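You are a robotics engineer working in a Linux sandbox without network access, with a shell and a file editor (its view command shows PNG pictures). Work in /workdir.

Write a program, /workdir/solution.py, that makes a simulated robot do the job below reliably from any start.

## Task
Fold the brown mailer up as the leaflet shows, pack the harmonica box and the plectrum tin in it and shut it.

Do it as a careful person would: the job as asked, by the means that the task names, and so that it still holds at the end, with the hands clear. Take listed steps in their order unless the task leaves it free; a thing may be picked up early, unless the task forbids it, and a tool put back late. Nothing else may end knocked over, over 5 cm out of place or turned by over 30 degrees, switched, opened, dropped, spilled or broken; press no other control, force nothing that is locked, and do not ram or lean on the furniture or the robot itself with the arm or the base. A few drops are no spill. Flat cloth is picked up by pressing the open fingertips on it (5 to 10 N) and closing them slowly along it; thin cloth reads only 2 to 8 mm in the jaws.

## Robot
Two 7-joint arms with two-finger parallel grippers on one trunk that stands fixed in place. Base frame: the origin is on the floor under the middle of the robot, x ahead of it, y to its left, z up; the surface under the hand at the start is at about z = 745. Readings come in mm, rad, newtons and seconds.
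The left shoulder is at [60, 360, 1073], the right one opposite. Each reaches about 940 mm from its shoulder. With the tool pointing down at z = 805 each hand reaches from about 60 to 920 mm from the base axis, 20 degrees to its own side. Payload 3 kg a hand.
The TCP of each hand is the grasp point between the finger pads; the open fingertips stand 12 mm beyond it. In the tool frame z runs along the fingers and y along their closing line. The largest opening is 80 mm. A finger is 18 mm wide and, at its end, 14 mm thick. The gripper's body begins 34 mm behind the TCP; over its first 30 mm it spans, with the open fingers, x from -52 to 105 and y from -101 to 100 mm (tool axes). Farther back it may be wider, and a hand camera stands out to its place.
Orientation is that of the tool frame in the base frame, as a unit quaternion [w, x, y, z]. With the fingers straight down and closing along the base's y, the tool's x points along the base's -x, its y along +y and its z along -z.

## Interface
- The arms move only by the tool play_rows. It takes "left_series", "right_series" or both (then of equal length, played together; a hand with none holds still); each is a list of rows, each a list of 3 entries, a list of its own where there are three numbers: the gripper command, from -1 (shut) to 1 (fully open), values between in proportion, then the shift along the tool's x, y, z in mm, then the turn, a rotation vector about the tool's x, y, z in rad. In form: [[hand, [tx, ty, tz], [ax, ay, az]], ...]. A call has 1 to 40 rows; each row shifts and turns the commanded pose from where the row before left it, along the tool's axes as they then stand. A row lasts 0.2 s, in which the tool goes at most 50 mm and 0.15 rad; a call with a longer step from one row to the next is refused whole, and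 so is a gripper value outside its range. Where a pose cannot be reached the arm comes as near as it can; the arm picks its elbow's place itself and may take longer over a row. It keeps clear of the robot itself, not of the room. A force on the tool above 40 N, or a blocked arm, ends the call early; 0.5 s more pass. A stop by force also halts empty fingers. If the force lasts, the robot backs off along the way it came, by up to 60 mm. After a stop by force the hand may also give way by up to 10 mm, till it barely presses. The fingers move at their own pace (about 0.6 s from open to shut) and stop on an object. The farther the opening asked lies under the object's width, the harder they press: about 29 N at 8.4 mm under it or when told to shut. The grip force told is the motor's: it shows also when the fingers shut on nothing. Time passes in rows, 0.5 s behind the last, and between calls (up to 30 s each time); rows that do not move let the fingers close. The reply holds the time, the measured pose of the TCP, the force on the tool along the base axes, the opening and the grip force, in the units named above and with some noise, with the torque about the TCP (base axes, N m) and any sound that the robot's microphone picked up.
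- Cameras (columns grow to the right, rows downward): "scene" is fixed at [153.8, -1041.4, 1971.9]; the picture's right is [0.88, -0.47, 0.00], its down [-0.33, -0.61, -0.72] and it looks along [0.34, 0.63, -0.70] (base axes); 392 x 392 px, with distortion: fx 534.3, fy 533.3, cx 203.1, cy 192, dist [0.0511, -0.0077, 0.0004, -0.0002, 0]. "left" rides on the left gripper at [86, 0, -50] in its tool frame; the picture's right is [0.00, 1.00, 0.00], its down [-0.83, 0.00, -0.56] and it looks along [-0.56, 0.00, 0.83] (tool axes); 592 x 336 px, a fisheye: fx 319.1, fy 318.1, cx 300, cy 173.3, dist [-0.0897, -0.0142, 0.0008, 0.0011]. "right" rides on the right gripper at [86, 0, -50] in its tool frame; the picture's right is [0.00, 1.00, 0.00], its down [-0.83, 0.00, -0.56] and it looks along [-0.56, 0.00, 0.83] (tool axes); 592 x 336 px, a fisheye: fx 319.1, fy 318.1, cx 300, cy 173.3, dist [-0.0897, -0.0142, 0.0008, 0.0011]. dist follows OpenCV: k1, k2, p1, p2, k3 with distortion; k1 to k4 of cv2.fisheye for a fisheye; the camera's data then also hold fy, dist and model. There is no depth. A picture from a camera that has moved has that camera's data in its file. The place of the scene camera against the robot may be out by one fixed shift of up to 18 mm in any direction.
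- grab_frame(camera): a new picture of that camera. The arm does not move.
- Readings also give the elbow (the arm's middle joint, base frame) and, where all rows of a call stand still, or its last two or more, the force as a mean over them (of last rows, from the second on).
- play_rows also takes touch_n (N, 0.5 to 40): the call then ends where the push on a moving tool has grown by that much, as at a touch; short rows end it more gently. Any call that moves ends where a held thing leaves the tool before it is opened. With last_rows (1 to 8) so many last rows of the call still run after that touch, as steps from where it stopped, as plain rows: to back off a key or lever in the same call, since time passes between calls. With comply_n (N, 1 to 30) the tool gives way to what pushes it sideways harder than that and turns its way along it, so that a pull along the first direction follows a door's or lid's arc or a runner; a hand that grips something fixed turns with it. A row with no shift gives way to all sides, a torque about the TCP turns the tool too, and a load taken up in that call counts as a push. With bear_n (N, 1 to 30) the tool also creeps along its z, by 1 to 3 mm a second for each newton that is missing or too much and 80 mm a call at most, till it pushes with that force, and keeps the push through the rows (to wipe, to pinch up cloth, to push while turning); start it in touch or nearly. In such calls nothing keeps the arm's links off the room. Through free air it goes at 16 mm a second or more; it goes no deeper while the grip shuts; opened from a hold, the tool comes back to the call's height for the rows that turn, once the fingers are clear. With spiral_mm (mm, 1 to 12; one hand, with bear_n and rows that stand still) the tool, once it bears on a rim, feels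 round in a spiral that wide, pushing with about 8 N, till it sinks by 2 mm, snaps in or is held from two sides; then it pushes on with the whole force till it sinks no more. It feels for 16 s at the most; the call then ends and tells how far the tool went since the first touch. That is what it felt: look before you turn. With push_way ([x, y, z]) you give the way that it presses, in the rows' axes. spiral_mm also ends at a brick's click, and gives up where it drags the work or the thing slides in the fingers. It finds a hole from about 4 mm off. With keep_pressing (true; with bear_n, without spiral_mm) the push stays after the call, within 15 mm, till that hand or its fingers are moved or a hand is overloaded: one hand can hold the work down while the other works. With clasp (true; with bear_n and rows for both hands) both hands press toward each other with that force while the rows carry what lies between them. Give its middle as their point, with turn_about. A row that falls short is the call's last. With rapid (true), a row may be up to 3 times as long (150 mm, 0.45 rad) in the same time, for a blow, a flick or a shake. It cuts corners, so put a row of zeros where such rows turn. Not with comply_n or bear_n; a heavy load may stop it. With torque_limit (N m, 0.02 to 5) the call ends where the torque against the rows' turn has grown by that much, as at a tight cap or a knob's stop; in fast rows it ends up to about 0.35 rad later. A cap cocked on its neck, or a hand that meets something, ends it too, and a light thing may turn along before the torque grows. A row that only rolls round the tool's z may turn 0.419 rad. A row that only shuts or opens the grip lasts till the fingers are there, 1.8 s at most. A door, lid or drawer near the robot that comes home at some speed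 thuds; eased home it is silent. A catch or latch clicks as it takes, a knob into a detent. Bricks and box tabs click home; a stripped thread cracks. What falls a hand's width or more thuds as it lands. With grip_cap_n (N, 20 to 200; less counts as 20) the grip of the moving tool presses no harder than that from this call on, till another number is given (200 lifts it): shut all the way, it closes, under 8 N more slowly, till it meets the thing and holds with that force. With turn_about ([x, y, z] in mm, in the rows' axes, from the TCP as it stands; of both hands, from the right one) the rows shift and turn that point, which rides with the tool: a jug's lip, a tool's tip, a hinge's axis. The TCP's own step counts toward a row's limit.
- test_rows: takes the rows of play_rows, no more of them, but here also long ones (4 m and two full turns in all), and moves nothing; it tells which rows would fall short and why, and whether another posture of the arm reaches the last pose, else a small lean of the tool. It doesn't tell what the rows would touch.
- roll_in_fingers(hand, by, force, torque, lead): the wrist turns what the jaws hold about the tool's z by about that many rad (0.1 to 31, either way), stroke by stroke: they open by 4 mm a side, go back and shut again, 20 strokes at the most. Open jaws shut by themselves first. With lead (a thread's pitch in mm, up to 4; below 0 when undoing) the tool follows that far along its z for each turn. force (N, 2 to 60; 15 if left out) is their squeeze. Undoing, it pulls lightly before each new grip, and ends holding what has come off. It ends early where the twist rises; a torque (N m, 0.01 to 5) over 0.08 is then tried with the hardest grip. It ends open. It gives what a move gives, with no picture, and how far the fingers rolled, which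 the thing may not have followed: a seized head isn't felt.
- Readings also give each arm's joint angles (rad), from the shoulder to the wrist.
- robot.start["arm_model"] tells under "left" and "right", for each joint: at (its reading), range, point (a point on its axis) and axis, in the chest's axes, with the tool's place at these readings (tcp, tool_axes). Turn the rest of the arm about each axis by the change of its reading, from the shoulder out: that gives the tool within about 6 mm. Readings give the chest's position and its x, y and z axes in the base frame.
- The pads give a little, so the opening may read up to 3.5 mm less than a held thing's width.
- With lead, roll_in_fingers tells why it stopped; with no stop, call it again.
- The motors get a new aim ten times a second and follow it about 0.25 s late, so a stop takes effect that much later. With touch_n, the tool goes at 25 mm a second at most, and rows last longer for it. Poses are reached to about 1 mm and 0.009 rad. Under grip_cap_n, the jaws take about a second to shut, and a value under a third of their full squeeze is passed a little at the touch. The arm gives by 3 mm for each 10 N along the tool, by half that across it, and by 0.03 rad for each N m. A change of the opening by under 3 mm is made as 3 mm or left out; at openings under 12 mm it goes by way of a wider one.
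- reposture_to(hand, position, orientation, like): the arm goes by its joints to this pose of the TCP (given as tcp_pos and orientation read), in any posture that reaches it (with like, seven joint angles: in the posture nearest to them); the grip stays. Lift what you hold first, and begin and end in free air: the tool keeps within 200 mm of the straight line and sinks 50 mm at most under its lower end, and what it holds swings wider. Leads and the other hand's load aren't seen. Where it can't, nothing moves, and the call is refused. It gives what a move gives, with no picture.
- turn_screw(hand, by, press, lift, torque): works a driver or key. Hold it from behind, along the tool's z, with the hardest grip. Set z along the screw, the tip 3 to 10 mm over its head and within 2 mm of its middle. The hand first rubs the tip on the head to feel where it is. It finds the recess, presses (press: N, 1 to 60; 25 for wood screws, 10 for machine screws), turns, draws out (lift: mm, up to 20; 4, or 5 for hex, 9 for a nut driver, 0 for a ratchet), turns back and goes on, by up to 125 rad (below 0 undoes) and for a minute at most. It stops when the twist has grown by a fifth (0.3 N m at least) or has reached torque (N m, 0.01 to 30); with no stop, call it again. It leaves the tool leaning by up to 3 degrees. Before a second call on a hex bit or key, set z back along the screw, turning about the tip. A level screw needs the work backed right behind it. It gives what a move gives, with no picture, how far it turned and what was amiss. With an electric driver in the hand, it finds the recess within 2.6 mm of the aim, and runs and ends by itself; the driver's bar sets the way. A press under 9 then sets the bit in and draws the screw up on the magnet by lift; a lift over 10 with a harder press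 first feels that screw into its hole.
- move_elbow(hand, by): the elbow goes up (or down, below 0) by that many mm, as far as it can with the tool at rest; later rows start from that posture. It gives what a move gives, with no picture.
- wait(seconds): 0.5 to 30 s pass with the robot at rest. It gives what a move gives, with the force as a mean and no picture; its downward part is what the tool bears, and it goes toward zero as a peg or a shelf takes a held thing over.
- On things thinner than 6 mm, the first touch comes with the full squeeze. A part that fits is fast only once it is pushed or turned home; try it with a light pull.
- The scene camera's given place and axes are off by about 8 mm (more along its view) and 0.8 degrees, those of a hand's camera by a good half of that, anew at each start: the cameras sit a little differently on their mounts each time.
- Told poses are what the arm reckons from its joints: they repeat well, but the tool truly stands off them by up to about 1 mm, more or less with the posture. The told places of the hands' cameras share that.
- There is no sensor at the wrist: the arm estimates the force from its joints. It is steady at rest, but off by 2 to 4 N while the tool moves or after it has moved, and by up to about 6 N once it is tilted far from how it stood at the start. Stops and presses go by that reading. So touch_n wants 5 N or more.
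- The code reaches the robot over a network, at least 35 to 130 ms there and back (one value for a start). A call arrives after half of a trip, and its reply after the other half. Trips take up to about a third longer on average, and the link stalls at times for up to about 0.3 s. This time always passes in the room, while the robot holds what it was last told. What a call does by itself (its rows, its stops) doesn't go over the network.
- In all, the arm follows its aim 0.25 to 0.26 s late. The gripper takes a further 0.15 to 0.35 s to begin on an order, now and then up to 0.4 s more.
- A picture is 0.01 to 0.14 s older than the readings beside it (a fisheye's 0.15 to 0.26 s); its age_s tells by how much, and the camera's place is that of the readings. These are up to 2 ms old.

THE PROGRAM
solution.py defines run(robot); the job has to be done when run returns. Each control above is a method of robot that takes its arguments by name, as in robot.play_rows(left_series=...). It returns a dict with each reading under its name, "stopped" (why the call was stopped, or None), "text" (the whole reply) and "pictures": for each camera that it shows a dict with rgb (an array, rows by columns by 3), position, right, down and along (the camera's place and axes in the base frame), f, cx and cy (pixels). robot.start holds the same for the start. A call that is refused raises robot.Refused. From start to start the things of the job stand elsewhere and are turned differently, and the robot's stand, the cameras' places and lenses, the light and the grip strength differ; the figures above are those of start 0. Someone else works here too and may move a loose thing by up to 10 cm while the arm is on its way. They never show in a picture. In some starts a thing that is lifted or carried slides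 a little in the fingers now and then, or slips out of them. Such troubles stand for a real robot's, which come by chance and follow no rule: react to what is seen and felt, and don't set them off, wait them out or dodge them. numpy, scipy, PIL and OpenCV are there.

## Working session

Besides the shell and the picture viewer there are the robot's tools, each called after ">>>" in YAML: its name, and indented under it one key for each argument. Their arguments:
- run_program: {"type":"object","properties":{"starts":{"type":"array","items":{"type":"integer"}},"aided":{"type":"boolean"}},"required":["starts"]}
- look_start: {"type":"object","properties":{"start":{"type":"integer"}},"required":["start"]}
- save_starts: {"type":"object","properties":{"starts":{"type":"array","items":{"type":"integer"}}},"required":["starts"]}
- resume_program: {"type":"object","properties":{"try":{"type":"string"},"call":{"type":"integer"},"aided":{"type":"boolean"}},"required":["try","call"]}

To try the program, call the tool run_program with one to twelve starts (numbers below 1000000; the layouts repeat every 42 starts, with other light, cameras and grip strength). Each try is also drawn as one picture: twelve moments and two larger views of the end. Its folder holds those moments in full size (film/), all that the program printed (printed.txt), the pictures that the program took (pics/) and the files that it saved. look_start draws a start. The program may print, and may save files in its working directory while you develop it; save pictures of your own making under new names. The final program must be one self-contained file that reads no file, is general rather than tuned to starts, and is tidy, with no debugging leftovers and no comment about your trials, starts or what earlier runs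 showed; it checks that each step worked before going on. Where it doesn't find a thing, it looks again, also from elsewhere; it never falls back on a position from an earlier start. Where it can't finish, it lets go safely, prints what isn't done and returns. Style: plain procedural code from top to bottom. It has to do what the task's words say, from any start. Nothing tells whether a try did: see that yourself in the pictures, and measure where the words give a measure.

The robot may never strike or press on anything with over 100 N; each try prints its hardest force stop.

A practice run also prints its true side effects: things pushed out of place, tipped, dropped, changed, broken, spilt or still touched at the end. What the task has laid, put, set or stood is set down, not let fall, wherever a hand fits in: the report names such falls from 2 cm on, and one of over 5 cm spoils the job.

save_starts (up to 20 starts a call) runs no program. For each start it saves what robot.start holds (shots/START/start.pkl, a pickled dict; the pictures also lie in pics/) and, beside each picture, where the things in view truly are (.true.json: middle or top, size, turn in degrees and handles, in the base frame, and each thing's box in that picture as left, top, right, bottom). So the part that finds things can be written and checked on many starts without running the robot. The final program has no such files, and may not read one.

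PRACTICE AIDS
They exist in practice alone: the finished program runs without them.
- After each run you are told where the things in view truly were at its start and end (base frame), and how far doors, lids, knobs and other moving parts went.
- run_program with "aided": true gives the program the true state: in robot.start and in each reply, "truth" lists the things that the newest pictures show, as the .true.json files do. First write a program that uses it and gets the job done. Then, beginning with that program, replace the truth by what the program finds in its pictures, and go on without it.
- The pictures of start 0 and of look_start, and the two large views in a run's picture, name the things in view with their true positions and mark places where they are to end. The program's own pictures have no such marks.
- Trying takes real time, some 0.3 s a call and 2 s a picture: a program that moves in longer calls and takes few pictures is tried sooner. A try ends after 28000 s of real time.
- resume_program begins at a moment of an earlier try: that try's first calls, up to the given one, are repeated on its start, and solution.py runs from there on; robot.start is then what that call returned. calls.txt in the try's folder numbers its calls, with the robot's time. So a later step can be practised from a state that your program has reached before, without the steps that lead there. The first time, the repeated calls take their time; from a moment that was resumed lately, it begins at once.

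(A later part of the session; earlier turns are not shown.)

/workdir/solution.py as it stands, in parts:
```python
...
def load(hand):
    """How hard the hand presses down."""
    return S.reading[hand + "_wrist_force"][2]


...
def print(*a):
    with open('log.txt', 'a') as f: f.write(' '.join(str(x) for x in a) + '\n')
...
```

>>> run_program:
  starts: [45,207,182,190,195]
  aided: true

```text
start 45: the program ran to its end; ended at 373 s after 170 calls; force stops 2, the hardest at 40 N; side effects: band mailer front is still touched; band mailer left back ear is still touched; picture: runs/049_start45/film.png
truly, at the start (base frame, mm): brown mailer middle [449.0, 72.0, 746.0], turned -65.0 degrees; harmonica box middle [575.0, 368.0, 756.0], turned -69.0 degrees; brown mailer inside top [453.0, 74.0, 748.0], turned -65.0 degrees; plectrum tin middle [693.0, -99.0, 754.0], turned -31.0 degrees; brown mailer right inner wall middle [530.0, -99.0, 746.0], turned to 0.0 degrees (shut 90.0, open 0.0); brown mailer right wall top middle [515.0, -68.0, 746.0], turned to 0.0 degrees (shut 90.0, open 0.0); brown mailer right outer wall middle [500.0, -36.0, 746.0], turned to -0.0 degrees (shut 90.0, open 0.0); brown mailer right front ear middle [417.0, -64.0, 746.0], turned to -0.0 degrees (shut 90.0, open 0.0); brown mailer right back ear middle [574.0, 10.0, 746.0], turned to 0.0 degrees (shut 90.0, open 0.0); reel table middle [465.0, -320.0, 752.0], turned -90.0 degrees; reel nut middle [390.0, -305.0, 752.0], turned -90.0 degrees; empty reel middle [590.0, -352.0, 750.0], turned -90.0 degrees; brown mailer right lid wing middle [650.0, 56.0, 746.0], turned to 0.0 degrees (shut 90.0, open 0.0); brown mailer left lid wing middle [564.0, 237.0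, 746.0], turned to 0.0 degrees (shut 90.0, open 0.0); guide roller middle [475.0, -400.0, 754.0], turned -90.0 degrees; brown mailer left back ear middle [481.0, 209.0, 746.0], turned to 0.0 degrees (shut 90.0, open 0.0)
truly, at the end (base frame, mm): brown mailer middle [462.0, 95.0, 747.0], turned -89.0 degrees; harmonica box middle [617.0, 366.0, 756.0], turned -90.0 degrees; brown mailer inside top [466.0, 95.0, 749.0], turned -89.0 degrees; plectrum tin middle [623.0, -193.0, 754.0], turned 89.0 degrees; brown mailer left front ear middle [429.0, 184.0, 777.0], turned to 78.4 degrees (shut 90.0, open 0.0); brown mailer front wall middle [407.0, 94.0, 779.0], turned to 91.7 degrees (shut 90.0, open 0.0); brown mailer left outer wall middle [459.0, 215.0, 748.0], turned to 0.7 degrees (shut 90.0, open 0.0); brown mailer left back ear middle [492.0, 181.0, 777.0], turned to 88.1 degrees (shut 90.0, open 0.0); brown mailer left wall top middle [459.0, 250.0, 748.0], turned to -0.1 degrees (shut 90.0, open 0.0); brown mailer back wall middle [519.0, 96.0, 778.0], turned to 90.3 degrees (shut 90.0, open 0.0); brown mailer right wall top middle [465.0, -32.0, 800.0], turned to 44.5 degrees (shut 90.0, open 0.0); brown mailer left inner wall middle [458.0, 284.0, 748.0], turned to 0.1 degrees (shut 90.0, open 0.0); brown mailer right lid wing middle [520.0, -4.0, 865.0], turned to 0.0 degrees (shut 90.0, open 0.0); brown mailer left lid wing middle [516.0, 196.0, 865.0], turned to 0.0 degrees (shut 90.0, open 0.0); brown mailer right front ear middle [433.0, 8.0, 777.0], turned to 88.0 degrees (shut 90.0, open 0.0); brown mailer lid middle [518.0, 96.0, 864.0], turned to 1.2 degrees (shut 90.0, open 0.0)
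truly, parts that move: brown mailer right inner wall turns from 90 (shut) to 0 (open) degrees: 0 at the start, -1.1 to 119.3 on the way, 93.8 at the end; brown mailer right wall top turns from 90 (shut) to 0 (open) degrees: 0 at the start, -1.3 to 79.1 on the way, 44.5 at the end; brown mailer right outer wall turns from 90 (shut) to 0 (open) degrees: -0 at the start, -3.2 to 90.4 on the way, 88.6 at the end; brown mailer right front ear turns from 90 (shut) to 0 (open) degrees: -0 at the start, -0 to 153.4 on the way, 88 at the end; brown mailer right back ear turns from 90 (shut) to 0 (open) degrees: 0 at the start, -0.8 to 170.5 on the way, 89.6 at the end; brown mailer right lid wing turns from 90 (shut) to 0 (open) degrees: 0 at the start, 0 to 0 on the way, 0 at the end; brown mailer left lid wing turns from 90 (shut) to 0 (open) degrees: 0 at the start, 0 to 0 on the way, 0 at the end; brown mailer left back ear turns from 90 (shut) to 0 (open) degrees: 0 at the start, -0.8 to 170.6 on the way, 88.1 at the end

start 207: the program ran to its end; ended at 202 s after 97 calls; force stops 0; side effects: band mailer left inner is still touched; picture: runs/049_start207/film.png
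truly, at the start (base frame, mm): brown mailer middle [442.0, -113.0, 746.0], turned -89.0 degrees; harmonica box middle [641.0, 246.0, 756.0], turned 41.0 degrees; brown mailer inside top [446.0, -113.0, 748.0], turned -89.0 degrees; plectrum tin middle [765.0, -233.0, 754.0], turned 1.0 degrees; brown mailer left inner wall middle [438.0, 76.0, 746.0], turned to 0.0 degrees (shut 90.0, open 0.0); brown mailer left lid wing middle [614.0, -9.0, 746.0], turned to 0.0 degrees (shut 90.0, open 0.0); leaflet middle [837.0, 28.0, 878.0], turned -86.0 degrees; brown mailer left back ear middle [526.0, -1.0, 746.0], turned to 0.0 degrees (shut 90.0, open 0.0); brown mailer right lid wing middle [618.0, -210.0, 746.0], turned to 0.0 degrees (shut 90.0, open 0.0); brown mailer left wall top middle [439.0, 42.0, 746.0], turned to 0.0 degrees (shut 90.0, open 0.0); brown mailer right back ear middle [530.0, -221.0, 746.0], turned to 0.0 degrees (shut 90.0, open 0.0); brown mailer left outer wall middle [439.0, 7.0, 746.0], turned to -0.0 degrees (shut 90.0, open 0.0); brown mailer right inner wall middle [445.0, -302.0, 746.0], turned to 0.0 degrees (shut 90.0, open 0.0); brown mailer right wall top middle [445.0, -268.0, 746.0], turned to 0.0 degrees (shut 90.0, open 0.0); brown mailer right outer wall middle [444.0, -233.0, 746.0], turned to -0.0 degrees (shut 90.0, open 0.0); brown mailer lid middle [616.0, -109.0, 746.0], turned to -0.0 degrees (shut 90.0, open 0.0)
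truly, at the end (base frame, mm): brown mailer middle [434.0, -71.0, 747.0], turned -94.0 degrees; harmonica box middle [641.0, 246.0, 756.0], turned 41.0 degrees; brown mailer inside top [438.0, -71.0, 748.0], turned -94.0 degrees; plectrum tin middle [625.0, -353.0, 754.0], turned 90.0 degrees; brown mailer left inner wall middle [448.0, 118.0, 746.0], turned to 0.1 degrees (shut 90.0, open 0.0); brown mailer left wall top middle [445.0, 84.0, 746.0], turned to -0.1 degrees (shut 90.0, open 0.0); brown mailer left outer wall middle [443.0, 49.0, 747.0], turned to -0.0 degrees (shut 90.0, open 0.0); brown mailer left front ear middle [370.0, 44.0, 772.0], turned to 0.0 degrees (shut 90.0, open 0.0); brown mailer left back ear middle [517.0, 33.0, 770.0], turned to -0.8 degrees (shut 90.0, open 0.0); brown mailer left lid wing middle [570.0, 20.0, 840.0], turned to 0.0 degrees (shut 90.0, open 0.0); brown mailer front wall middle [361.0, -65.0, 773.0], turned to 58.2 degrees (shut 90.0, open 0.0); brown mailer back wall middle [510.0, -76.0, 771.0], turned to 51.7 degrees (shut 90.0, open 0.0); brown mailer right lid wing middle [556.0, -180.0, 840.0], turned to 0.0 degrees (shut 90.0, open 0.0); brown mailer lid middle [563.0, -80.0, 840.0], turned to 0.8 degrees (shut 90.0, open 0.0); brown mailer right front ear middle [354.0, -175.0, 772.0], turned to 0.0 degrees (shut 90.0, open 0.0); brown mailer right back ear middle [483.0, -161.0, 786.0], turned to 86.7 degrees (shut 90.0, open 0.0)
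truly, parts that move: brown mailer left inner wall turns from 90 (shut) to 0 (open) degrees: 0 at the start, -0.4 to 0.1 on the way, 0.1 at the end; brown mailer left lid wing turns from 90 (shut) to 0 (open) degrees: 0 at the start, 0 to 0 on the way, 0 at the end; brown mailer left back ear turns from 90 (shut) to 0 (open) degrees: 0 at the start, -0.8 to 0.3 on the way, -0.8 at the end; brown mailer right lid wing turns from 90 (shut) to 0 (open) degrees: 0 at the start, 0 to 0 on the way, 0 at the end; brown mailer left wall top turns from 90 (shut) to 0 (open) degrees: 0 at the start, -0.3 to 0 on the way, -0.1 at the end; brown mailer right back ear turns from 90 (shut) to 0 (open) degrees: 0 at the start, -0.8 to 168.7 on the way, 86.7 at the end; brown mailer left outer wall turns from 90 (shut) to 0 (open) degrees: -0 at the start, -0 to 0.4 on the way, -0 at the end; brown mailer right inner wall turns from 90 (shut) to 0 (open) degrees: 0 at the start, 0 to 0 on the way, -0 at the end

start 182: the program ran to its end; ended at 392 s after 177 calls; force stops 0; side effects: band mailer front is still touched; picture: runs/049_start182/film.png
truly, at the start (base frame, mm): brown mailer middle [531.0, 37.0, 746.0], turned 16.0 degrees; harmonica box middle [697.0, 264.0, 756.0], turned -143.0 degrees; brown mailer inside top [529.0, 41.0, 748.0], turned 16.0 degrees; plectrum tin middle [675.0, -249.0, 754.0], turned 20.0 degrees; brown mailer lid middle [481.0, 204.0, 746.0], turned to -0.0 degrees (shut 90.0, open 0.0); brown mailer left front ear middle [449.0, -77.0, 746.0], turned to -0.0 degrees (shut 90.0, open 0.0); brown mailer front wall middle [555.0, -47.0, 746.0], turned to 0.0 degrees (shut 90.0, open 0.0); brown mailer back wall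 middle [506.0, 121.0, 746.0], turned to -0.0 degrees (shut 90.0, open 0.0); brown mailer tuck flap middle [458.0, 284.0, 746.0], turned to -0.0 degrees (shut 90.0, open 0.0); brown mailer right lid wing middle [578.0, 233.0, 746.0], turned to 0.0 degrees (shut 90.0, open 0.0); brown mailer left lid wing middle [385.0, 176.0, 746.0], turned to 0.0 degrees (shut 90.0, open 0.0); brown mailer right back ear middle [612.0, 151.0, 746.0], turned to 0.0 degrees (shut 90.0, open 0.0); brown mailer left back ear middle [401.0, 89.0, 746.0], turned to 0.0 degrees (shut 90.0, open 0.0); brown mailer right front ear middle [660.0, -15.0, 746.0], turned to -0.0 degrees (shut 90.0, open 0.0); brown mailer left outer wall middle [415.0, 3.0, 746.0], turned to -0.0 degrees (shut 90.0, open 0.0); reel nut middle [440.0, -405.0, 752.0], turned -90.0 degrees
truly, at the end (base frame, mm): brown mailer middle [487.0, 0.0, 747.0], turned -90.0 degrees; harmonica box middle [705.0, 295.0, 756.0], turned 90.0 degrees; brown mailer inside top [491.0, 0.0, 749.0], turned -90.0 degrees; plectrum tin middle [648.0, -286.0, 754.0], turned 90.0 degrees; brown mailer left front ear middle [457.0, 90.0, 777.0], turned to 79.1 degrees (shut 90.0, open 0.0); brown mailer front wall middle [432.0, 0.0, 779.0], turned to 92.2 degrees (shut 90.0, open 0.0); brown mailer left outer wall middle [488.0, 120.0, 747.0], turned to 0.6 degrees (shut 90.0, open 0.0); brown mailer left back ear middle [536.0, 89.0, 785.0], turned to 78.8 degrees (shut 90.0, open 0.0); brown mailer left wall top middle [488.0, 155.0, 748.0], turned to -0.1 degrees (shut 90.0, open 0.0); brown mailer left inner wall middle [488.0, 189.0, 748.0], turned to 0.1 degrees (shut 90.0, open 0.0); brown mailer right wall top middle [487.0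, -127.0, 800.0], turned to 39.7 degrees (shut 90.0, open 0.0); brown mailer back wall middle [558.0, 0.0, 775.0], turned to 62.9 degrees (shut 90.0, open 0.0); brown mailer right front ear middle [457.0, -86.0, 777.0], turned to 88.2 degrees (shut 90.0, open 0.0); brown mailer right inner wall middle [487.0, -98.0, 814.0], turned to 69.3 degrees (shut 90.0, open 0.0); brown mailer right lid wing middle [598.0, -101.0, 851.0], turned to 0.0 degrees (shut 90.0, open 0.0); brown mailer right outer wall middle [487.0, -108.0, 772.0], turned to 51.6 degrees (shut 90.0, open 0.0)
truly, parts that move: brown mailer lid turns from 90 (shut) to 0 (open) degrees: -0 at the start, -2.6 to 10 on the way, 1.3 at the end; brown mailer left front ear turns from 90 (shut) to 0 (open) degrees: -0 at the start, -0 to 155 on the way, 79.1 at the end; brown mailer front wall turns from 90 (shut) to 0 (open) degrees: 0 at the start, -7.6 to 123 on the way, 92.2 at the end; brown mailer back wall turns from 90 (shut) to 0 (open) degrees: -0 at the start, -3.8 to 135 on the way, 62.9 at the end; brown mailer tuck flap turns from 90 (shut) to 0 (open) degrees: -0 at the start, -0.1 to 1.4 on the way, 1.3 at the end; brown mailer right lid wing turns from 90 (shut) to 0 (open) degrees: 0 at the start, 0 to 0 on the way, 0 at the end; brown mailer left lid wing turns from 90 (shut) to 0 (open) degrees: 0 at the start, 0 to 0.1 on the way, 0.1 at the end; brown mailer right back ear turns from 90 (shut) to 0 (open) degrees: 0 at the start, -0.8 to 168.7 on the way, 89.3 at the end

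start 190: the program ran to its end; ended at 384 s after 167 calls; force stops 1, the hardest at 40 N; side effects: band mailer front is still touched; band mailer left back ear is still touched; picture: runs/049_start190/film.png
truly, at the start (base frame, mm): brown mailer middle [632.0, -165.0, 746.0], turned -104.0 degrees; harmonica box middle [794.0, 163.0, 756.0], turned 38.0 degrees; brown mailer inside top [636.0, -166.0, 748.0], turned -104.0 degrees; plectrum tin middle [845.0, -377.0, 754.0], turned -116.0 degrees; brown mailer left inner wall middle [677.0, 19.0, 746.0], turned to 0.0 degrees (shut 90.0, open 0.0); brown mailer left wall top middle [669.0, -15.0, 746.0], turned to 0.0 degrees (shut 90.0, open 0.0); record head middle [540.0, -665.0, 765.0], turned -90.0 degrees; erase head middle [540.0, -625.0, 765.0], turned -90.0 degrees; brown mailer left front ear middle [574.0, -38.0, 746.0], turned to -0.0 degrees (shut 90.0, open 0.0); head holder middle [540.0, -665.0, 752.0], turned -90.0 degrees; brown mailer left outer wall middle [661.0, -48.0, 746.0], turned to -0.0 degrees (shut 90.0, open 0.0); playback head middle [540.0, -585.0, 765.0], turned -90.0 degrees; brown mailer left back ear middle [743.0, -79.0, 746.0], turned to 0.0 degrees (shut 90.0, open 0.0); cross screwdriver middle [538.0, -910.0, 760.0], turned -90.0 degrees; roller cap middle [610.0, -600.0, 751.0], turned -90.0 degrees; head cover middle [605.0, -860.0, 762.0], turned -90.0 degrees
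truly, at the end (base frame, mm): brown mailer middle [576.0, -31.0, 748.0], turned -91.0 degrees; harmonica box middle [731.0, 186.0, 756.0], turned -90.0 degrees; brown mailer inside top [580.0, -31.0, 749.0], turned -91.0 degrees; plectrum tin middle [845.0, -377.0, 754.0], turned -116.0 degrees; brown mailer left front ear middle [546.0, 58.0, 778.0], turned to 79.6 degrees (shut 90.0, open 0.0); brown mailer front wall middle [520.0, -31.0, 780.0], turned to 90.9 degrees (shut 90.0, open 0.0); brown mailer left outer wall middle [577.0, 89.0, 748.0], turned to 0.7 degrees (shut 90.0, open 0.0); brown mailer left back ear middle [612.0, 55.0, 780.0], turned to 85.5 degrees (shut 90.0, open 0.0); brown mailer left wall top middle [578.0, 123.0, 749.0], turned to -0.1 degrees (shut 90.0, open 0.0); brown mailer back wall middle [636.0, -32.0, 778.0], turned to 83.5 degrees (shut 90.0, open 0.0); brown mailer left inner wall middle [578.0, 158.0, 749.0], turned to 0.0 degrees (shut 90.0, open 0.0); brown mailer right wall top middle [575.0, -159.0, 801.0], turned to 43.1 degrees (shut 90.0, open 0.0); brown mailer right lid wing middle [646.0, -133.0, 864.0], turned to 0.0 degrees (shut 90.0, open 0.0); brown mailer right front ear middle [544.0, -117.0, 778.0], turned to 87.4 degrees (shut 90.0, open 0.0); brown mailer left lid wing middle [648.0, 68.0, 864.0], turned to -0.0 degrees (shut 90.0, open 0.0); brown mailer right inner wall middle [576.0, -128.0, 811.0], turned to 71.6 degrees (shut 90.0, open 0.0)
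truly, parts that move: brown mailer left inner wall turns from 90 (shut) to 0 (open) degrees: 0 at the start, 0 to 0.1 on the way, 0 at the end; brown mailer left wall top turns from 90 (shut) to 0 (open) degrees: 0 at the start, -0.1 to 0 on the way, -0.1 at the end; brown mailer left front ear turns from 90 (shut) to 0 (open) degrees: -0 at the start, -0 to 155.6 on the way, 79.6 at the end; brown mailer left outer wall turns from 90 (shut) to 0 (open) degrees: -0 at the start, -0.1 to 14.8 on the way, 0.7 at the end; brown mailer left back ear turns from 90 (shut) to 0 (open) degrees: 0 at the start, -0.8 to 169.9 on the way, 85.5 at the end; brown mailer front wall turns from 90 (shut) to 0 (open) degrees: 0 at the start, -8.9 to 123.7 on the way, 90.9 at the end; brown mailer right front ear turns from 90 (shut) to 0 (open) degrees: -0 at the start, -0 to 153 on the way, 87.4 at the end; brown mailer right outer wall turns from 90 (shut) to 0 (open) degrees: -0 at the start, -3.1 to 90.4 on the way, 89.1 at the end

start 195: the program ran to its end; ended at 320 s after 143 calls; force stops 0; side effects: band mailer front is still touched; band mailer left back ear is still touched; picture: runs/049_start195/film.png
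truly, at the start (base frame, mm): brown mailer middle [536.0, 157.0, 746.0], turned -78.0 degrees; harmonica box middle [707.0, 374.0, 756.0], turned -4.0 degrees; brown mailer inside top [540.0, 158.0, 748.0], turned -78.0 degrees; plectrum tin middle [751.0, -166.0, 754.0], turned -129.0 degrees; brown mailer right inner wall middle [575.0, -28.0, 746.0], turned to 0.0 degrees (shut 90.0, open 0.0); reel table middle [565.0, -320.0, 752.0], turned -90.0 degrees; empty reel middle [690.0, -352.0, 750.0], turned -90.0 degrees; brown mailer left inner wall middle [496.0, 342.0, 746.0], turned to 0.0 degrees (shut 90.0, open 0.0); brown mailer left wall top middle [504.0, 309.0, 746.0], turned to 0.0 degrees (shut 90.0, open 0.0); brown mailer right wall top middle [568.0, 6.0, 746.0], turned to 0.0 degrees (shut 90.0, open 0.0); brown mailer left outer wall middle [511.0, 275.0, 746.0], turned to -0.0 degrees (shut 90.0, open 0.0); reel nut middle [490.0, -305.0, 752.0], turned -90.0 degrees; brown mailer left back ear middle [598.0, 283.0, 746.0], turned to 0.0 degrees (shut 90.0, open 0.0); brown mailer right outer wall middle [560.0, 40.0, 746.0], turned to -0.0 degrees (shut 90.0, open 0.0); brown mailer left front ear middle [428.0, 247.0, 746.0], turned to -0.0 degrees (shut 90.0, open 0.0); brown mailer right back ear middle [643.0, 68.0, 746.0], turned to 0.0 degrees (shut 90.0, open 0.0)
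truly, at the end (base frame, mm): brown mailer middle [484.0, 92.0, 748.0], turned -90.0 degrees; harmonica box middle [707.0, 374.0, 756.0], turned -4.0 degrees; brown mailer inside top [488.0, 92.0, 749.0], turned -90.0 degrees; plectrum tin middle [648.0, -194.0, 754.0], turned -90.0 degrees; brown mailer left front ear middle [454.0, 182.0, 778.0], turned to 78.9 degrees (shut 90.0, open 0.0); brown mailer front wall middle [429.0, 92.0, 780.0], turned to 90.9 degrees (shut 90.0, open 0.0); brown mailer left outer wall middle [485.0, 212.0, 748.0], turned to 0.7 degrees (shut 90.0, open 0.0); brown mailer left back ear middle [521.0, 178.0, 780.0], turned to 86.6 degrees (shut 90.0, open 0.0); brown mailer left wall top middle [486.0, 246.0, 749.0], turned to -0.1 degrees (shut 90.0, open 0.0); brown mailer back wall middle [545.0, 91.0, 778.0], turned to 83.9 degrees (shut 90.0, open 0.0); brown mailer left inner wall middle [486.0, 281.0, 749.0], turned to 0.1 degrees (shut 90.0, open 0.0); brown mailer right wall top middle [484.0, -36.0, 801.0], turned to 41.9 degrees (shut 90.0, open 0.0); brown mailer right lid wing middle [554.0, -9.0, 864.0], turned to 0.0 degrees (shut 90.0, open 0.0); brown mailer right front ear middle [453.0, 6.0, 778.0], turned to 87.4 degrees (shut 90.0, open 0.0); brown mailer left lid wing middle [556.0, 191.0, 864.0], turned to 0.0 degrees (shut 90.0, open 0.0); brown mailer right inner wall middle [485.0, -6.0, 812.0], turned to 71.6 degrees (shut 90.0, open 0.0)
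truly, parts that move: brown mailer right inner wall turns from 90 (shut) to 0 (open) degrees: 0 at the start, -0.7 to 120.1 on the way, 71.6 at the end; brown mailer left inner wall turns from 90 (shut) to 0 (open) degrees: 0 at the start, 0 to 0.1 on the way, 0.1 at the end; brown mailer left wall top turns from 90 (shut) to 0 (open) degrees: 0 at the start, -0.1 to 0 on the way, -0.1 at the end; brown mailer right wall top turns from 90 (shut) to 0 (open) degrees: 0 at the start, -0.9 to 77.3 on the way, 41.9 at the end; brown mailer left outer wall turns from 90 (shut) to 0 (open) degrees: -0 at the start, -0.3 to 14.8 on the way, 0.7 at the end; brown mailer left back ear turns from 90 (shut) to 0 (open) degrees: 0 at the start, -0.8 to 170.8 on the way, 86.6 at the end; brown mailer right outer wall turns from 90 (shut) to 0 (open) degrees: -0 at the start, -3 to 90.4 on the way, 89 at the end; brown mailer left front ear turns from 90 (shut) to 0 (open) degrees: -0 at the start, -0 to 153.9 on the way, 78.9 at the end
```

```bash
cd /workdir; for s in 45 182 190 195; do echo "== $s"; sed -n '/step 3/,$p' runs/049_start$s/log.txt | cut -c1-170 | head -32; done
```

```text
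== 45
#### step 3 fold_side_walls from call 125
129 291s hold_leaning_front |l w2.8 |r F2,-3,13 e0,2,4 > F=82
134 307s straighten_walls |l w2.8 > F=92 B=91
      seen ok 0.07 0.3,0.5,-0.6 B 93/91
141 322s raise_side_wall |l F2,-1,6 e0,1,3 w2.8 > rfe=89 ro=84 rt=8 ri=6
142 324s   . |l e0,1,3 w2.8
143 325s   . |l w2.8 > ro=90 rt=20 ri=13
144 326s   . |l w2.8 > rt=50
145 327s   . |l w2.8 |r F3,-2,6 > rt=67 ri=27
146 328s   . |l w2.8 > rt=70 ri=53
147 330s   . |l F3,-2,7 w2.8 |r w40.3 > ri=67
148 331s   . |l F3,-2,6 w2.8 > rt=76 ri=73
149 333s   . |l F3,-2,6 e1,1,3 w2.8 > rt=79 ri=80
150 334s   . |l F3,-2,6 e1,1,3 w2.8 > ri=90
150 334s roll_inner_wall |l F3,-2,6 e1,1,3 w2.8
   !! call 151 ['right hand : row 4 (row 4:  meet the other arm; short by 1.0 mm and 0.07 rad)']
151 336s   . |l F4,0,6 e1,1,3 w2.8
152 338s   . |l F0,-1,6 w2.8 |r e-4,0,3 w11.8 > rt=68 ri=112
153 340s   . |l e-1,1,2 w2.8 |r F8,-2,4 e-2,0,3 w9.6 > rt=60 ri=119
154 342s   . |l w2.8 |r F14,-4,19 e-2,1,9 w9.6 > rt=65 ri=115
155 344s   . |l F-2,-2,8 e-1,1,3 w2.8 |r e-3,0,2 > ri=105
156 346s   . |l w2.8 |r F12,-6,23 e-4,-1,12 > rt=71 ri=100
157 347s   . |l w2.8 |r e-4,0,2 > rt=65 ri=97
158 349s   . |l w2.8 |r e-5,0,3 w11.5 > rt=62 ri=118
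159 351s   . |l F-1,3,7 e-1,1,3 w2.8 |r e-2,1,2
160 354s   . |l w2.8 |r F9,-3,13 e-2,0,8 > rt=66 ri=112
161 355s   . |l F0,1,8 e-1,1,3 w2.8 |r e-4,0,2 > ri=105
162 358s   . |l w2.8 |r F12,-6,22 e-4,0,12 > rt=71 ri=100
163 359s   . |l F1,-1,7 w2.8 |r e-4,1,2 > rt=64
164 361s   . |l F0,0,8 w2.8 |r e-4,1,2 w11.5 > ri=118
165 363s   . |l F-1,0,7 w2.8 |r w9.9 > rt=60
166 365s   . |l w2.8 |r F10,-7,19 e-2,1,9 w9.9 > rt=66 ri=114
== 182
#### step 3 fold_side_walls from call 132
136 310s hold_leaning_front |l w3.0 |r F0,-2,18 e0,1,6 > F=82
141 327s straighten_walls |l F1,-1,9 w3.0 > F=92 B=91
      seen ok 0.04 0.4,-0.9,-0.1 B 92/91
148 341s raise_side_wall |l e0,1,3 w3.0 > lbe=83 rfe=89 ro=81 rt=14 ri=6
149 343s   . |l w3.0
150 344s   . |l w3.0 > rbe=90 ro=90 rt=21 ri=10
151 345s   . |l w3.0 |r F-1,0,6 > rt=49 ri=13
152 346s   . |l w3.0 |r F3,-2,9 > rt=67 ri=24
153 347s   . |l w3.0 > rt=71 ri=52
154 348s   . |l w3.0 > ri=63 M-1,3,1 y1 t0
155 349s   . |l w3.0 |r w32.2 > rt=75 ri=75
156 351s   . |l w3.0 > ri=82
157 352s   . |l w3.0 > ri=94
157 352s roll_inner_wall |l w3.0
158 353s   . |l w3.0
159 355s   . |l w3.0 |r F-5,-2,4 w13.0 > rt=67 ri=113
160 358s   . |l w3.0 |r w9.0 > rt=60 ri=119
161 360s   . |l w3.0 |r F4,-8,22 e0,0,8 w9.0
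162 362s   . |l w3.0 |r F0,-4,6 > rt=68 ri=108
163 364s   . |l w3.0 |r F5,-8,32 e-1,0,11 > ri=105
164 365s   . |l w3.0 > rt=65
165 367s   . |l w3.0 |r F-5,-3,1 w13.0 > rt=62 ri=118
   !! call 166 ['stopped in row 6 (right hand): the held thing left the tool; the commanded pose is now the measured one']
166 370s   . |l w3.0
167 372s   . |l w3.0 |r F4,-6,21 e0,0,8
168 374s   . |l w3.0 > B=86 lbe=80 rt=66 ri=109
169 376s   . |l w3.0 |r F4,-7,28 e-1,0,11 > rt=70 ri=105
170 378s   . |l e1,1,3 w3.0 > B=83 rt=63
171 379s   . |l e1,1,3 w3.0 |r F-4,-3,3 w13.0 > rt=61 ri=119
172 382s   . |l w3.0 |r w9.0
173 384s   . |l w3.0 |r F5,-5,21 e0,1,8 w9.0
== 190
#### step 3 fold_side_walls from call 122
126 298s hold_leaning_front |l w2.8 |r F0,-1,14 e0,2,6 > F=81
131 315s straighten_walls |l F1,2,6 w2.8 > F=92 B=91
      seen ok 0.03 1.6,-0.7,0.1 B 92/91
138 329s raise_side_wall |l F0,1,6 e0,1,3 w2.8 > rfe=89 ro=79 rt=16 ri=7
139 330s   . |l e0,1,3 w2.8 > B=88 ro=82 rt=13
140 332s   . |l e0,1,3 w2.8 > rbe=90 ro=90 rt=20
141 332s   . |l F2,1,6 w2.8 > rt=47 ri=14
142 334s   . |l F1,1,6 w2.8 > rt=67 ri=24
143 335s   . |l F3,3,6 e0,1,3 w2.8 > rt=74 ri=49
144 337s   . |l F2,2,7 e0,1,3 w2.8 > ro=88 rt=79 ri=59
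145 339s   . |l e0,1,3 w2.8 > ri=70
146 340s   . |l F0,1,6 e0,1,3 w2.8 > ri=83
147 341s   . |l F1,1,8 e1,1,4 w2.8 > rt=74 ri=96
147 341s roll_inner_wall |l F1,1,8 e1,1,4 w2.8
148 343s   . |l F1,1,6 e1,1,3 w2.8
149 345s   . |l F3,1,5 e1,1,3 w2.8 |r F-5,0,4 e-3,0,1 w12.6 > rt=65 ri=115
150 348s   . |l F4,1,6 e1,1,3 w2.8 |r w9.0 > ro=90 rt=60 ri=120
151 350s   . |l F5,3,2 w2.8 |r F1,-10,24 e0,0,9 w9.0
152 352s   . |l w2.8 |r F-2,0,6 > rt=70 ri=105
153 354s   . |l w2.8 |r F2,-11,31 e-1,0,11
154 356s   . |l e1,1,3 w2.8 > rt=66
155 358s   . |l F3,1,6 e1,1,3 w2.8 |r w12.5 > rt=61 ri=118
   !! call 156 ['stopped in row 6 (right hand): the held thing left the tool; the commanded pose is now the measured one']
156 360s   . |l e1,1,3 w2.8
157 363s   . |l e1,1,3 w2.8 |r F1,-7,19 e0,0,8
158 364s   . |l e1,1,3 w2.8 > rt=70 ri=107
159 367s   . |l w2.8 |r F4,-7,25 e-1,1,11 M-2,3,1 y0 t0
160 369s   . |l e1,1,4 w2.8 > B=85 rt=64
161 371s   . |l e2,1,4 w2.8 |r F-4,-2,5 w12.4 > rt=61 ri=119
162 374s   . |l e2,1,4 w2.8 |r w9.0
163 376s   . |l F4,4,-4 e1,1,3 w2.8 |r F0,-4,19 e0,1,9 w9.0
== 195
#### step 3 fold_side_walls from call 98
102 238s hold_leaning_front |l w2.8 |r F1,-2,16 e0,2,6 > F=81
107 255s straighten_walls |l F-1,0,6 w2.8 > F=92 B=91
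      seen ok 0.06 -0.7,-0.2,0.2 B 92/91
114 269s raise_side_wall |l F-2,1,6 e-1,1,3 w2.8 > rfe=89 ro=78 rt=20 ri=7
115 271s   . |l F-1,1,6 e0,1,3 w2.8 > ro=81 rt=16
116 272s   . |l F-2,2,6 e0,1,3 w2.8 > ro=90 rt=22
117 273s   . |l e0,1,3 w2.8 > rt=48 ri=13
118 274s   . |l e0,1,3 w2.8 |r F3,-1,6 > rt=66 ri=24
119 275s   . |l F-1,1,7 e0,1,3 w2.8 > rt=71 ri=52
120 276s   . |l F-1,1,7 e0,1,3 w2.8 > rt=77 ri=60
121 277s   . |l F-2,2,6 e-1,1,3 w2.8 > ri=72
122 279s   . |l F-1,2,6 e-1,1,3 w2.8 > ri=83
123 280s   . |l F0,2,7 e0,1,3 w2.8 > rt=74 ri=96
123 280s roll_inner_wall |l F0,2,7 e0,1,3 w2.8
124 282s   . |l F-1,1,7 e0,1,3 w2.8
125 283s   . |l F-1,2,6 e0,1,3 w2.8 |r w12.7 > rt=63 ri=117
126 286s   . |l F-2,0,8 e0,1,3 w2.8 |r w8.9 > rt=59 ri=120
127 288s   . |l w2.8 |r F8,-6,22 e-1,-1,9 w8.9
128 290s   . |l F0,2,7 e0,1,3 w2.8 > rt=70 ri=106
129 292s   . |l w2.8 |r F6,-7,27 e-1,-1,11
130 294s   . |l F-1,3,6 e0,1,3 w2.8 > rt=64
131 296s   . |l F0,2,7 e0,1,3 w2.8 |r w12.7 > rt=61 ri=119
   !! call 132 ['stopped in row 6 (right hand): the held thing left the tool; the commanded pose is now the measured one']
132 298s   . |l e0,1,3 w2.8
133 300s   . |l w2.8 |r F5,-4,20 e0,0,8
134 302s   . |l e0,1,3 w2.8 > B=87 rt=66 ri=109
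135 304s   . |l F-4,3,-5 w2.8 |r F6,-6,27 e-1,0,11 > rt=70 ri=105
136 306s   . |l e1,1,4 w2.8 > rt=64
137 307s   . |l e1,1,4 w2.8 |r w12.7 > ri=117
138 309s   . |l e0,1,4 w2.8 |r w8.9 > rt=60 ri=120
139 311s   . |l e0,1,3 w2.8 |r F6,-2,23 e0,0,9 w8.9
```

```bash
cd /workdir && cut -c1-190 runs/049_start207/log.txt | tail -32; grep -h '!!' runs/049_start{45,190}/log.txt | cut -c1-140
```

```text
      item plec -2.5,0.4,-0.4 true [765.0, -233.0, 754.0] 0
12 20s   pick plec |r w50.5 M113,-58,0 y1 t0
13 23s   carry |r w50.5 M113,-58,0 y1 t0
16 28s park plec M113,-58,0 y1 t0
      blank [ 439. -114.  -89.] 0.9,-2.6,0.1
      push to [355. -70. -90.] (1, 1)
      blank [353. -71. -90.] 1.3,-1.6,-0.2
41 78s start_back_wall > B=23
      seen ok 0.04 0.4,-2.8,-0.3 tip -1/0
57 112s   free_card > F=60 M0,3,14 y0 t14
58 114s fold_front_wall M1,-17,22 y-3 t22
      seen LOST 0.35 -1.8,21.3,3.7 F 61/58; tip 0/22
64 126s hold_flap |l F-2,-6,18 e0,0,6
68 140s fold_back_wall |l F-4,-6,18 e0,0,6 > B=64
      seen ok 0.02 -1.2,-3.2,-0.1 B 63/64
#### step 2 fold_ears from call 70
74 160s fold_back_ear |l F-3,-5,18 e0,0,6 > B=52 rbe=87 M1,3,1 y0 t0
      seen ok 0.02 0.8,-1.8,-0.2 B 51/52; rbe 85/87
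   !! call 78 ['right hand : row 4 (row 4: joint 4 at its end ; short by 5.0 mm and 0.017 rad)']
Trouble with the right front ear: a move was cut short: out of reach
81 174s back_off |l F-2,-6,18 e0,0,6
      seen ok 0.02 -1.1,-2.6,-0.2 F 58/58; rfe 1/0
   !! call 85 ['right hand : row 4 (row 4: joint 4 at its end ; short by 5.0 mm and 0.035 rad)']
Trouble with the right front ear: a move was cut short: out of reach
88 186s back_off |l F-2,-6,18 e0,0,6 M1,3,1 y0 t0
      seen ok 0.03 -1.3,-2.8,-0.2 F 58/58; rfe 1/0
   !! call 92 ['right hand : row 4 (row 4: joint 4 at its end ; short by 5.0 mm and 0.035 rad)']
Trouble with the right front ear: a move was cut short: out of reach
95 199s back_off |l F-2,-6,18 e0,0,6 M1,3,1 y0 t0
      seen ok 0.02 -0.9,-2.8,-0.2 F 58/58; rfe 1/0
97 202s FAILED the right front ear does not stay folded |l F-2,-5,18 e0,0,6 M1,3,1 y0 t0
fold:919 < fold_ears:1357 < run:1528
   !! call 40 ['stopped in row 9 (left hand): the force on the tool passed its limit at 40 N ']
   !! call 64 ['stopped in row 8 (left hand): the force on the tool passed its limit at 40 N ']
   !! call 151 ['right hand : row 4 (row 4:  meet the other arm; short by 1.0 mm and 0.07 rad)']
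   !! call 14 ['stopped in row 4 (left hand): the force on the tool changed by as much as was asked; the commanded pose now li']
   !! call 37 ['stopped in row 6 (left hand): the force on the tool passed its limit at 40 N ']
   !! call 156 ['stopped in row 6 (right hand): the held thing left the tool; the commanded pose is now the measured one']
```

```bash
cd /workdir && ./rc 049_start207 42 64 | cut -c1-150; ./rc 049_start195 42 62 | cut -c1-150 | head -18; ./rc 049_start45 38 41 | cut -c1-150; ./rc 049_start45 60 66 | cut -c1-150; ./rc 049_start190 34 39 | cut -c1-150
```

```text
frame [458. -70. 745.] -90.0
42 82s l(-188,-32,249)w80 r(192,-33,250)w80 M0,0,1 y-90 t0 B=23
47 92s l(-39,100,4)w80 r(40,-128,113)w60 M0,4,24 y-90 t23 
48 93s l(-39,100,4)w80 r(40,-90,54)w60 M0,4,24 y-90 t23 
49 95s l(-39,100,4)w80 r(40,-90,54)w18 M0,3,23 y-90 t22 
50 98s l(-219,38,140)w80 r(40,-90,54)w18 M0,3,23 y-90 t22 
51 100s l(-219,39,140)w80 r(40,-90,54)w3 M0,-12,12 y-90 t11 F=46
52 102s l(-219,39,140)w80 r(40,-59,43)w3 M0,-1,3 y-90 t1 F=88
53 104s l(-219,39,140)w80 r(41,-37,36)w3 M0,-2,2 y-91 t1 F=124
54 106s l(-219,39,140)w80 r(40,-75,38)w3 M0,-1,2 y-90 t0 F=65
55 108s l(-219,39,140)w80 r(40,-75,38)w14 M0,-2,2 y-90 t0 F=62
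56 110s l(-219,38,140)w80 r(40,-75,38)w3 M0,-1,2 y-90 t0 F=65
57 112s l(-219,38,140)w80 r(40,-75,38)w40 M0,0,15 y-90 t14 F=60
58 114s l(-219,38,140)w80 r(200,-64,170)w40 M1,-20,23 y-94 t22 
59 117s l(-189,-32,250)w80 r(190,-34,250)w80 M1,-20,23 y-94 t22 
63 124s l(-194,-11,10)w70 r(190,-34,250)w80 M1,-24,2 y-94 t0 
64 126s l(-194,-11,5)w70 F-3,-6,18 r(190,-34,250)w80 M1,-24,2 y-94 t0 
frame [481.  92. 745.] -90.0
42 80s l(-189,-32,249)w80 r(191,-32,250)w80 M0,0,1 y-90 t0 B=24
47 90s l(-40,101,5)w80 r(39,-126,113)w60 M0,5,24 y-90 t23 
48 92s l(-40,101,5)w80 r(38,-88,53)w60 M0,5,24 y-90 t24 
49 94s l(-40,101,5)w80 r(38,-88,54)w18 M0,4,23 y-90 t21 
50 96s l(-221,40,140)w80 r(38,-88,54)w18 M0,4,23 y-90 t21 
51 98s l(-220,40,140)w80 r(38,-88,54)w3 M0,-10,11 y-90 t10 F=47
52 100s l(-220,40,140)w80 r(38,-58,43)w3 M-1,0,3 y-90 t1 F=88
53 102s l(-220,40,140)w80 r(38,-36,36)w3 M0,-1,2 y-90 t1 F=124
54 105s l(-220,40,140)w80 r(39,-73,38)w3 M0,0,1 y-90 t0 F=66
55 107s l(-220,40,140)w80 r(39,-73,38)w14 M0,0,2 y-91 t0 F=62
56 109s l(-220,40,140)w80 r(39,-73,38)w3 M0,0,2 y-90 t0 F=65
57 111s l(-220,40,140)w80 r(39,-73,38)w40 M0,0,2 y-90 t0 F=62
58 113s l(-221,40,140)w80 r(198,-63,170)w40 M0,0,2 y-90 t0 
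59 116s l(-191,-30,250)w80 r(188,-32,250)w80 M0,0,2 y-90 t0 
frame [449.  72. 745.] -65.0
39 70s l(-158,-75,7)w0 r(157,76,7)w0 M0,0,1 y-65 t0 
40 72s l(-157,-74,0)w10 r(157,76,1)w0 M0,0,1 y-65 t0 
41 76s l(-163,-8,3)w0 r(183,-7,3)w0 M11,-8,2 y-90 t0 
frame [355.  92. 745.] -89.0
60 112s l(-14,-10,4)w80 F2,-5,17 r(42,259,77)w80 M0,0,1 y-89 t0 B=9 L=7
61 117s l(-14,-10,4)w80 F1,-4,16 r(137,253,130)w80 M0,0,1 y-89 t0 B=24
62 118s l(2,40,9)w80 r(137,254,130)w80 M0,0,2 y-89 t0 L=1
63 120s l(2,42,3)w80 r(137,253,130)w80 M0,0,2 y-89 t0 
64 122s l(2,107,4)w80 r(137,254,130)w80 M-1,60,2 y-90 t0 
65 123s l(5,151,4)w80 r(137,253,130)w80 M1,103,6 y-90 t5 
66 125s l(-56,112,110)w80 r(137,254,130)w80 M1,102,1 y-90 t0 
frame [555. -29. 745.] -90.0
34 71s l(-15,-12,10)w80 r(36,258,77)w80 M0,0,7 y-90 t5 B=5 L=4
35 73s l(-15,-12,4)w79 F-4,-1,12 r(36,258,77)w80 M0,1,1 y-90 t0 B=10 L=7
36 74s l(-15,-12,4)w79 F-5,-2,14 r(36,258,77)w80 M0,1,1 y-90 t0 
38 77s l(-13,-12,5)w80 r(36,231,142)w80 M1,-1,3 y-91 t1 B=26
39 79s l(-14,-12,5)w80 r(51,232,182)w80 M1,-1,3 y-91 t2 B=30 L=11 T=3
```

```bash
cd /workdir && for d in 043 044 045 046 047; do echo == $d; cut -c1-140 runs/${d}_*/log.txt | head -14; grep -n -A12 '^def fold_end_walls' runs/${d}_*/solution.py | tail -12 | cut -c1-150 | grep move; done; python3 - <<'E'
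import pickle,glob
for d in sorted(glob.glob('/workdir/runs/04[289]*')):
    rec=pickle.load(open(d+'/rec.pkl','rb'))
    i=[k for k,e in enumerate(rec) if e['T'].get('front wall',{}).get('now',0)>115]
    if i: print(d[-12:],[(round(e['r']['right_grip_width'],1),round(e['r']['right_gripper_force']),e['T']['brown mailer']['tilt']) for e in rec[i[0]-2:i[0]+6]])
E
```

```text
== 043
#### step 1 fold_end_walls from call 6
43 84s before > B=23 M0,6,24 y0 t24 w60.1 [-40.  -14.   13.5] 1.2
45 87s shut |r w3.0 > F=44 M0,-11,13 y0 t12 w3.0 [-39.5  -0.1  16.4] 43.8
47 89s open > F=18 M-1,-3,19 y1 t19 w15.8 [-39.6  -5.5  11.6] 18.1
49 91s shut |r w3.0 > F=44 M-1,-14,14 y0 t13 w3.0 [-40.2  -0.3  12.7] 43.7
51 93s 90 |r w3.0 > F=85 M0,0,5 y0 t5 w3.0 [-40.4   0.2  12.7] 84.6
53 95s 125 |r w3.0 > F=120 M0,3,4 y0 t4 w3.0 [-40.9   0.4  12.8] 120.5
55 98s 66 |r w3.0 > F=63 M-2,-3,4 y0 t3 w3.0 [-40.8   0.4  13.5] 62.9
57 100s open M-2,-3,1 y0 t1 w15.8 [-40.8   4.6  18.2] 60.9
59 101s open M-2,-3,0 y0 t0 w39.9 [-40.8   5.8  18.8] 60.8
59 101s FAILED end M-2,-3,0 y0 t0
fold_end_walls:1374 < run:1478
1366-    move(by('right', jaw=0), rest=4); d_rel('shut')
1367-    move(by('right', jaw=16), rest=4); d_rel('open')
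1368-    move(by('right', jaw=0), rest=4); d_rel('shut')
1369-    move([on_front(62, 40, 0, lift=6), on_front(75, 40, 0, lift=3), on_front(90, 40, 0, lift=3)], speed=80, rest=1); d_rel('90')
1370-    move([on_front(angle, 40, 0, lift=3) for angle in (105, 115, 125)], speed=100, rest=1); d_rel('125')
1371-    move([on_front(angle, 40, 0, lift=2) for angle in (105, 85, 66)], speed=150); d_rel('66')
1372-    move(by('right', jaw=16), rest=4); d_rel('open')
1373-    move(by('right', jaw=40), rest=4); d_rel('open')
== 044
#### step 1 fold_end_walls from call 6
44 86s before |r w2.6 > F=44 B=22 M0,-11,12 y0 t12 w2.6 [-39.5  -0.4  16.1] 44.0
46 88s open > F=19 M-1,-2,22 y0 t22 w39.6 [-40.4 -13.4   6.9] 18.6
48 91s shut |r w3.0 > F=43 M-2,-15,14 y0 t14 w3.0 [-40.2  -0.3  11.1] 43.0
50 93s open > F=20 M-2,-9,22 y0 t22 w59.4 [-41.   -8.8   3.2] 19.9
52 96s shut |r w3.0 > F=41 M-1,-18,16 y0 t16 w3.0 [-41.6  -0.2   7.4] 41.4
54 98s open > F=20 M-2,-14,22 y0 t22 w59.4 [-41.   -2.7   1.6] 20.0
56 100s shut |r w3.0 > F=39 M-1,-22,19 y0 t18 w3.0 [-41.9   0.    0.4] 38.8
58 103s open > F=20 M-2,-21,22 y0 t22 w60.4 [-42.1   1.7  -2.3] 20.2
60 105s shut |r w5.6 > F=26 M-2,-22,22 y0 t21 w5.6 [-42.    1.4  -2.9] 25.7
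62 108s open > F=21 M-2,-21,22 y0 t22 w60.1 [-41.9   1.3  -3.2] 21.1
64 110s shut |r w6.9 M-2,-21,22 y0 t22 w6.9 [-41.9   1.5  -3.2] 21.3
66 113s open M-2,-21,22 y0 t22 w59.7 [-41.5   1.5  -3.1] 21.3
66 113s FAILED end M-2,-21,22 y0 t22
1366-    move(by('right', jaw=40), rest=4); d_rel('open')
1368-        move(by('right', jaw=0), rest=4); d_rel('shut')
1369-        move(by('right', jaw=60), rest=4); d_rel('open')
== 045
#### step 1 fold_end_walls from call 6
47 93s before |r w2.6 > F=65 B=23 M-1,-1,3 y0 t2 w2.6 [-41.4   0.4  16.5] 64.7
49 95s open M-1,4,3 y0 t3 w13.5 [-41.4  -5.1  16.5] 64.6
51 97s open M-1,9,5 y0 t4 w25.7 [-41.  -10.4  16.7] 63.9
53 99s open M-1,14,6 y0 t5 w39.6 [-40.9 -17.2  16.4] 63.6
55 101s up > F=58 M-1,3,14 y0 t14 w39.6 [-40.9 -16.6  16.5] 57.9
57 103s down > F=62 M-2,15,6 y0 t5 w39.6 [-40.6 -18.   16.8] 61.5
59 105s shut |r w2.6 M-1,0,3 y0 t2 w2.6 [-40.7   0.1  16.1] 63.8
61 107s open w39.6 [-40.8   4.1  20. ] 61.5
61 107s FAILED end
fold_end_walls:1372 < run:1476
1367-        move(by('right', jaw=j), rest=4); d_rel('open')
1368-    move(by('right', (0, -8, 18)), speed=30, rest=2); d_rel('up')
1369-    move(by('right', (0, 8, -18)), speed=30, rest=2); d_rel('down')
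1370-    move(by('right', jaw=0), rest=4); d_rel('shut')
1371-    move(by('right', jaw=40), rest=4); d_rel('open')
== 046
#### step 1 fold_end_walls from call 6
cycle 0 w2.6 [-40.6 -15.3  16.3] 61.9 3
   again w2.6 [-40.7  -0.1  17. ] 61.0 0
cycle 1 w3.0 [-40.7   0.4  20. ] 65.1 0
cycle 2 w3.0 [-40.5   0.4  20. ] 65.4 0
cycle 3 w3.0 [-41.   -0.2  18.4] 60.4 0
cycle 4 w3.0 [-40.5   0.4  20.2] 65.4 0
cycle 5 w3.0 [-41.4   0.8  19.5] 65.6 0
cycle 6 w3.0 [-42.    0.1  17.9] 60.4 0
cycle 7 w3.0 [-41.1   0.5  19.4] 65.7 0
cycle 8 w3.0 [-41.9   0.5  19.4] 65.6 0
cycle 9 w3.0 [-39.9  -1.   15.9] 60.3 0
cycle 10 w3.0 [-40.4   0.4  19.8] 65.6 0
cycle 11 w3.0 [-40.5   0.1  19. ] 65.8 0
1372-            move(on_front(62, 40, 36), rest=1); move(by('right', jaw=0), rest=4)
1373-            move([on_front(angle, 40, 0, lift=3) for angle in (75, 90, 105, 115, 125)], speed=100, rest=1)
1374-            move([on_front(angle, 40, 0, lift=2) for angle in (105, 85, 66)], speed=150)
1375-        if i % 3 == 0: move(on_front(61, 40, 0, lift=-1), speed=40, rest=2)
1378-                move(by('right', jaw=0), rest=4)
== 047
#### step 1 fold_end_walls from call 6
59 117s before |r w2.6 > F=64 B=22 w2.6 [-40.9   1.   16.8] 64.4
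61 120s open M1,4,3 y0 t3 w13.5 [-40.9  -4.5  16.8] 63.8
63 122s shut |r w2.9 w2.9 [-40.8   0.5  18.1] 64.8
65 124s open w35.9 [-40.7   3.6  20. ] 62.1
67 126s shut |r w2.9 w2.9 [-40.8   0.9  19. ] 64.9
69 128s open w35.9 [-40.7   2.8  20.5] 62.1
69 128s FAILED end
fold_end_walls:1371 < run:1475
1366-    move(by('right', jaw=14), rest=4); d_rel('open')
1367-    move(by('right', jaw=0), rest=4); d_rel('shut')
1368-    move(by('right', jaw=36), rest=4); d_rel('open')
1369-    move(by('right', jaw=0), rest=4); d_rel('shut')
1370-    move(by('right', jaw=36), rest=4); d_rel('open')
042_start106 [(2.6, 25, 12), (2.6, 25, 3), (2.6, 25, 2), (2.6, 25, 2), (39.6, 0, 5), (39.6, 0, 41), (79.5, 0, 58), (79.5, 0, 60)]
/042_start72 [(2.7, 33, 11), (2.7, 33, 3), (2.7, 33, 2), (2.7, 33, 1), (39.8, 0, 0), (39.8, 0, 0), (80.0, 0, 0), (80.0, 0, 0)]
/042_start86 [(2.9, 39, 10), (2.9, 39, 3), (2.6, 39, 2), (2.6, 39, 2), (39.5, 0, 5), (39.5, 0, 0), (79.6, 0, 0), (79.6, 0, 0)]
048_start128 [(3.1, 23, 10), (2.8, 23, 2), (2.8, 23, 1), (2.8, 23, 0), (13.9, 0, 0), (2.8, 23, 2), (40.0, 0, 0), (40.0, 0, 0)]
048_start133 [(2.8, 39, 10), (2.8, 40, 2), (2.8, 39, 1), (2.8, 39, 0), (13.8, 0, 0), (2.8, 39, 1), (39.8, 0, 0), (39.8, 0, 0)]
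048_start137 [(3.1, 33, 8), (2.7, 33, 1), (2.7, 33, 1), (2.7, 33, 0), (13.6, 0, 0), (2.7, 33, 0), (39.8, 0, 0), (39.8, 0, 0)]
048_start140 [(3.0, 40, 9), (3.0, 40, 1), (3.0, 40, 1), (3.0, 40, 0), (13.7, 0, 0), (2.6, 40, 0), (39.6, 0, 0), (39.6, 0, 0)]
048_start148 [(2.9, 28, 9), (2.9, 28, 2), (2.9, 28, 2), (2.9, 28, 1), (13.9, 0, 0), (2.9, 28, 1), (39.9, 0, 0), (39.9, 0, 0)]
048_start152 [(2.8, 33, 9), (2.8, 33, 1), (2.8, 33, 0), (2.8, 33, 0), (13.9, 0, 0), (2.8, 33, 0), (39.7, 0, 0), (39.7, 0, 0)]
048_start324 [(2.9, 42, 10), (2.9, 42, 2), (2.9, 42, 2), (2.9, 42, 1), (13.8, 0, 0), (2.9, 42, 1), (39.8, 0, 0), (39.8, 0, 0)]
049_start182 [(3.0, 26, 10), (3.0, 26, 2), (3.0, 26, 1), (3.0, 26, 1), (14.0, 0, 0), (3.0, 26, 1), (40.0, 0, 0), (40.0, 0, 0)]
049_start190 [(2.8, 40, 10), (2.8, 40, 1), (2.8, 40, 1), (2.8, 41, 0), (13.8, 0, 0), (2.6, 40, 0), (39.6, 0, 0), (39.6, 0, 0)]
049_start195 [(2.8, 37, 10), (2.8, 37, 1), (2.8, 38, 1), (2.8, 36, 0), (13.8, 0, 0), (2.8, 37, 0), (39.8, 0, 0), (39.8, 0, 0)]
049_start207 [(2.6, 36, 11), (2.6, 35, 1), (2.6, 36, 1), (2.6, 36, 0), (13.9, 0, 0), (2.6, 36, 0), (39.6, 0, 14), (39.6, 0, 22)]
/049_start45 [(2.8, 26, 11), (2.8, 26, 3), (2.8, 26, 2), (2.8, 26, 2), (13.6, 0, 0), (2.8, 25, 2), (40.0, 0, 0), (40.0, 0, 0)]
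```

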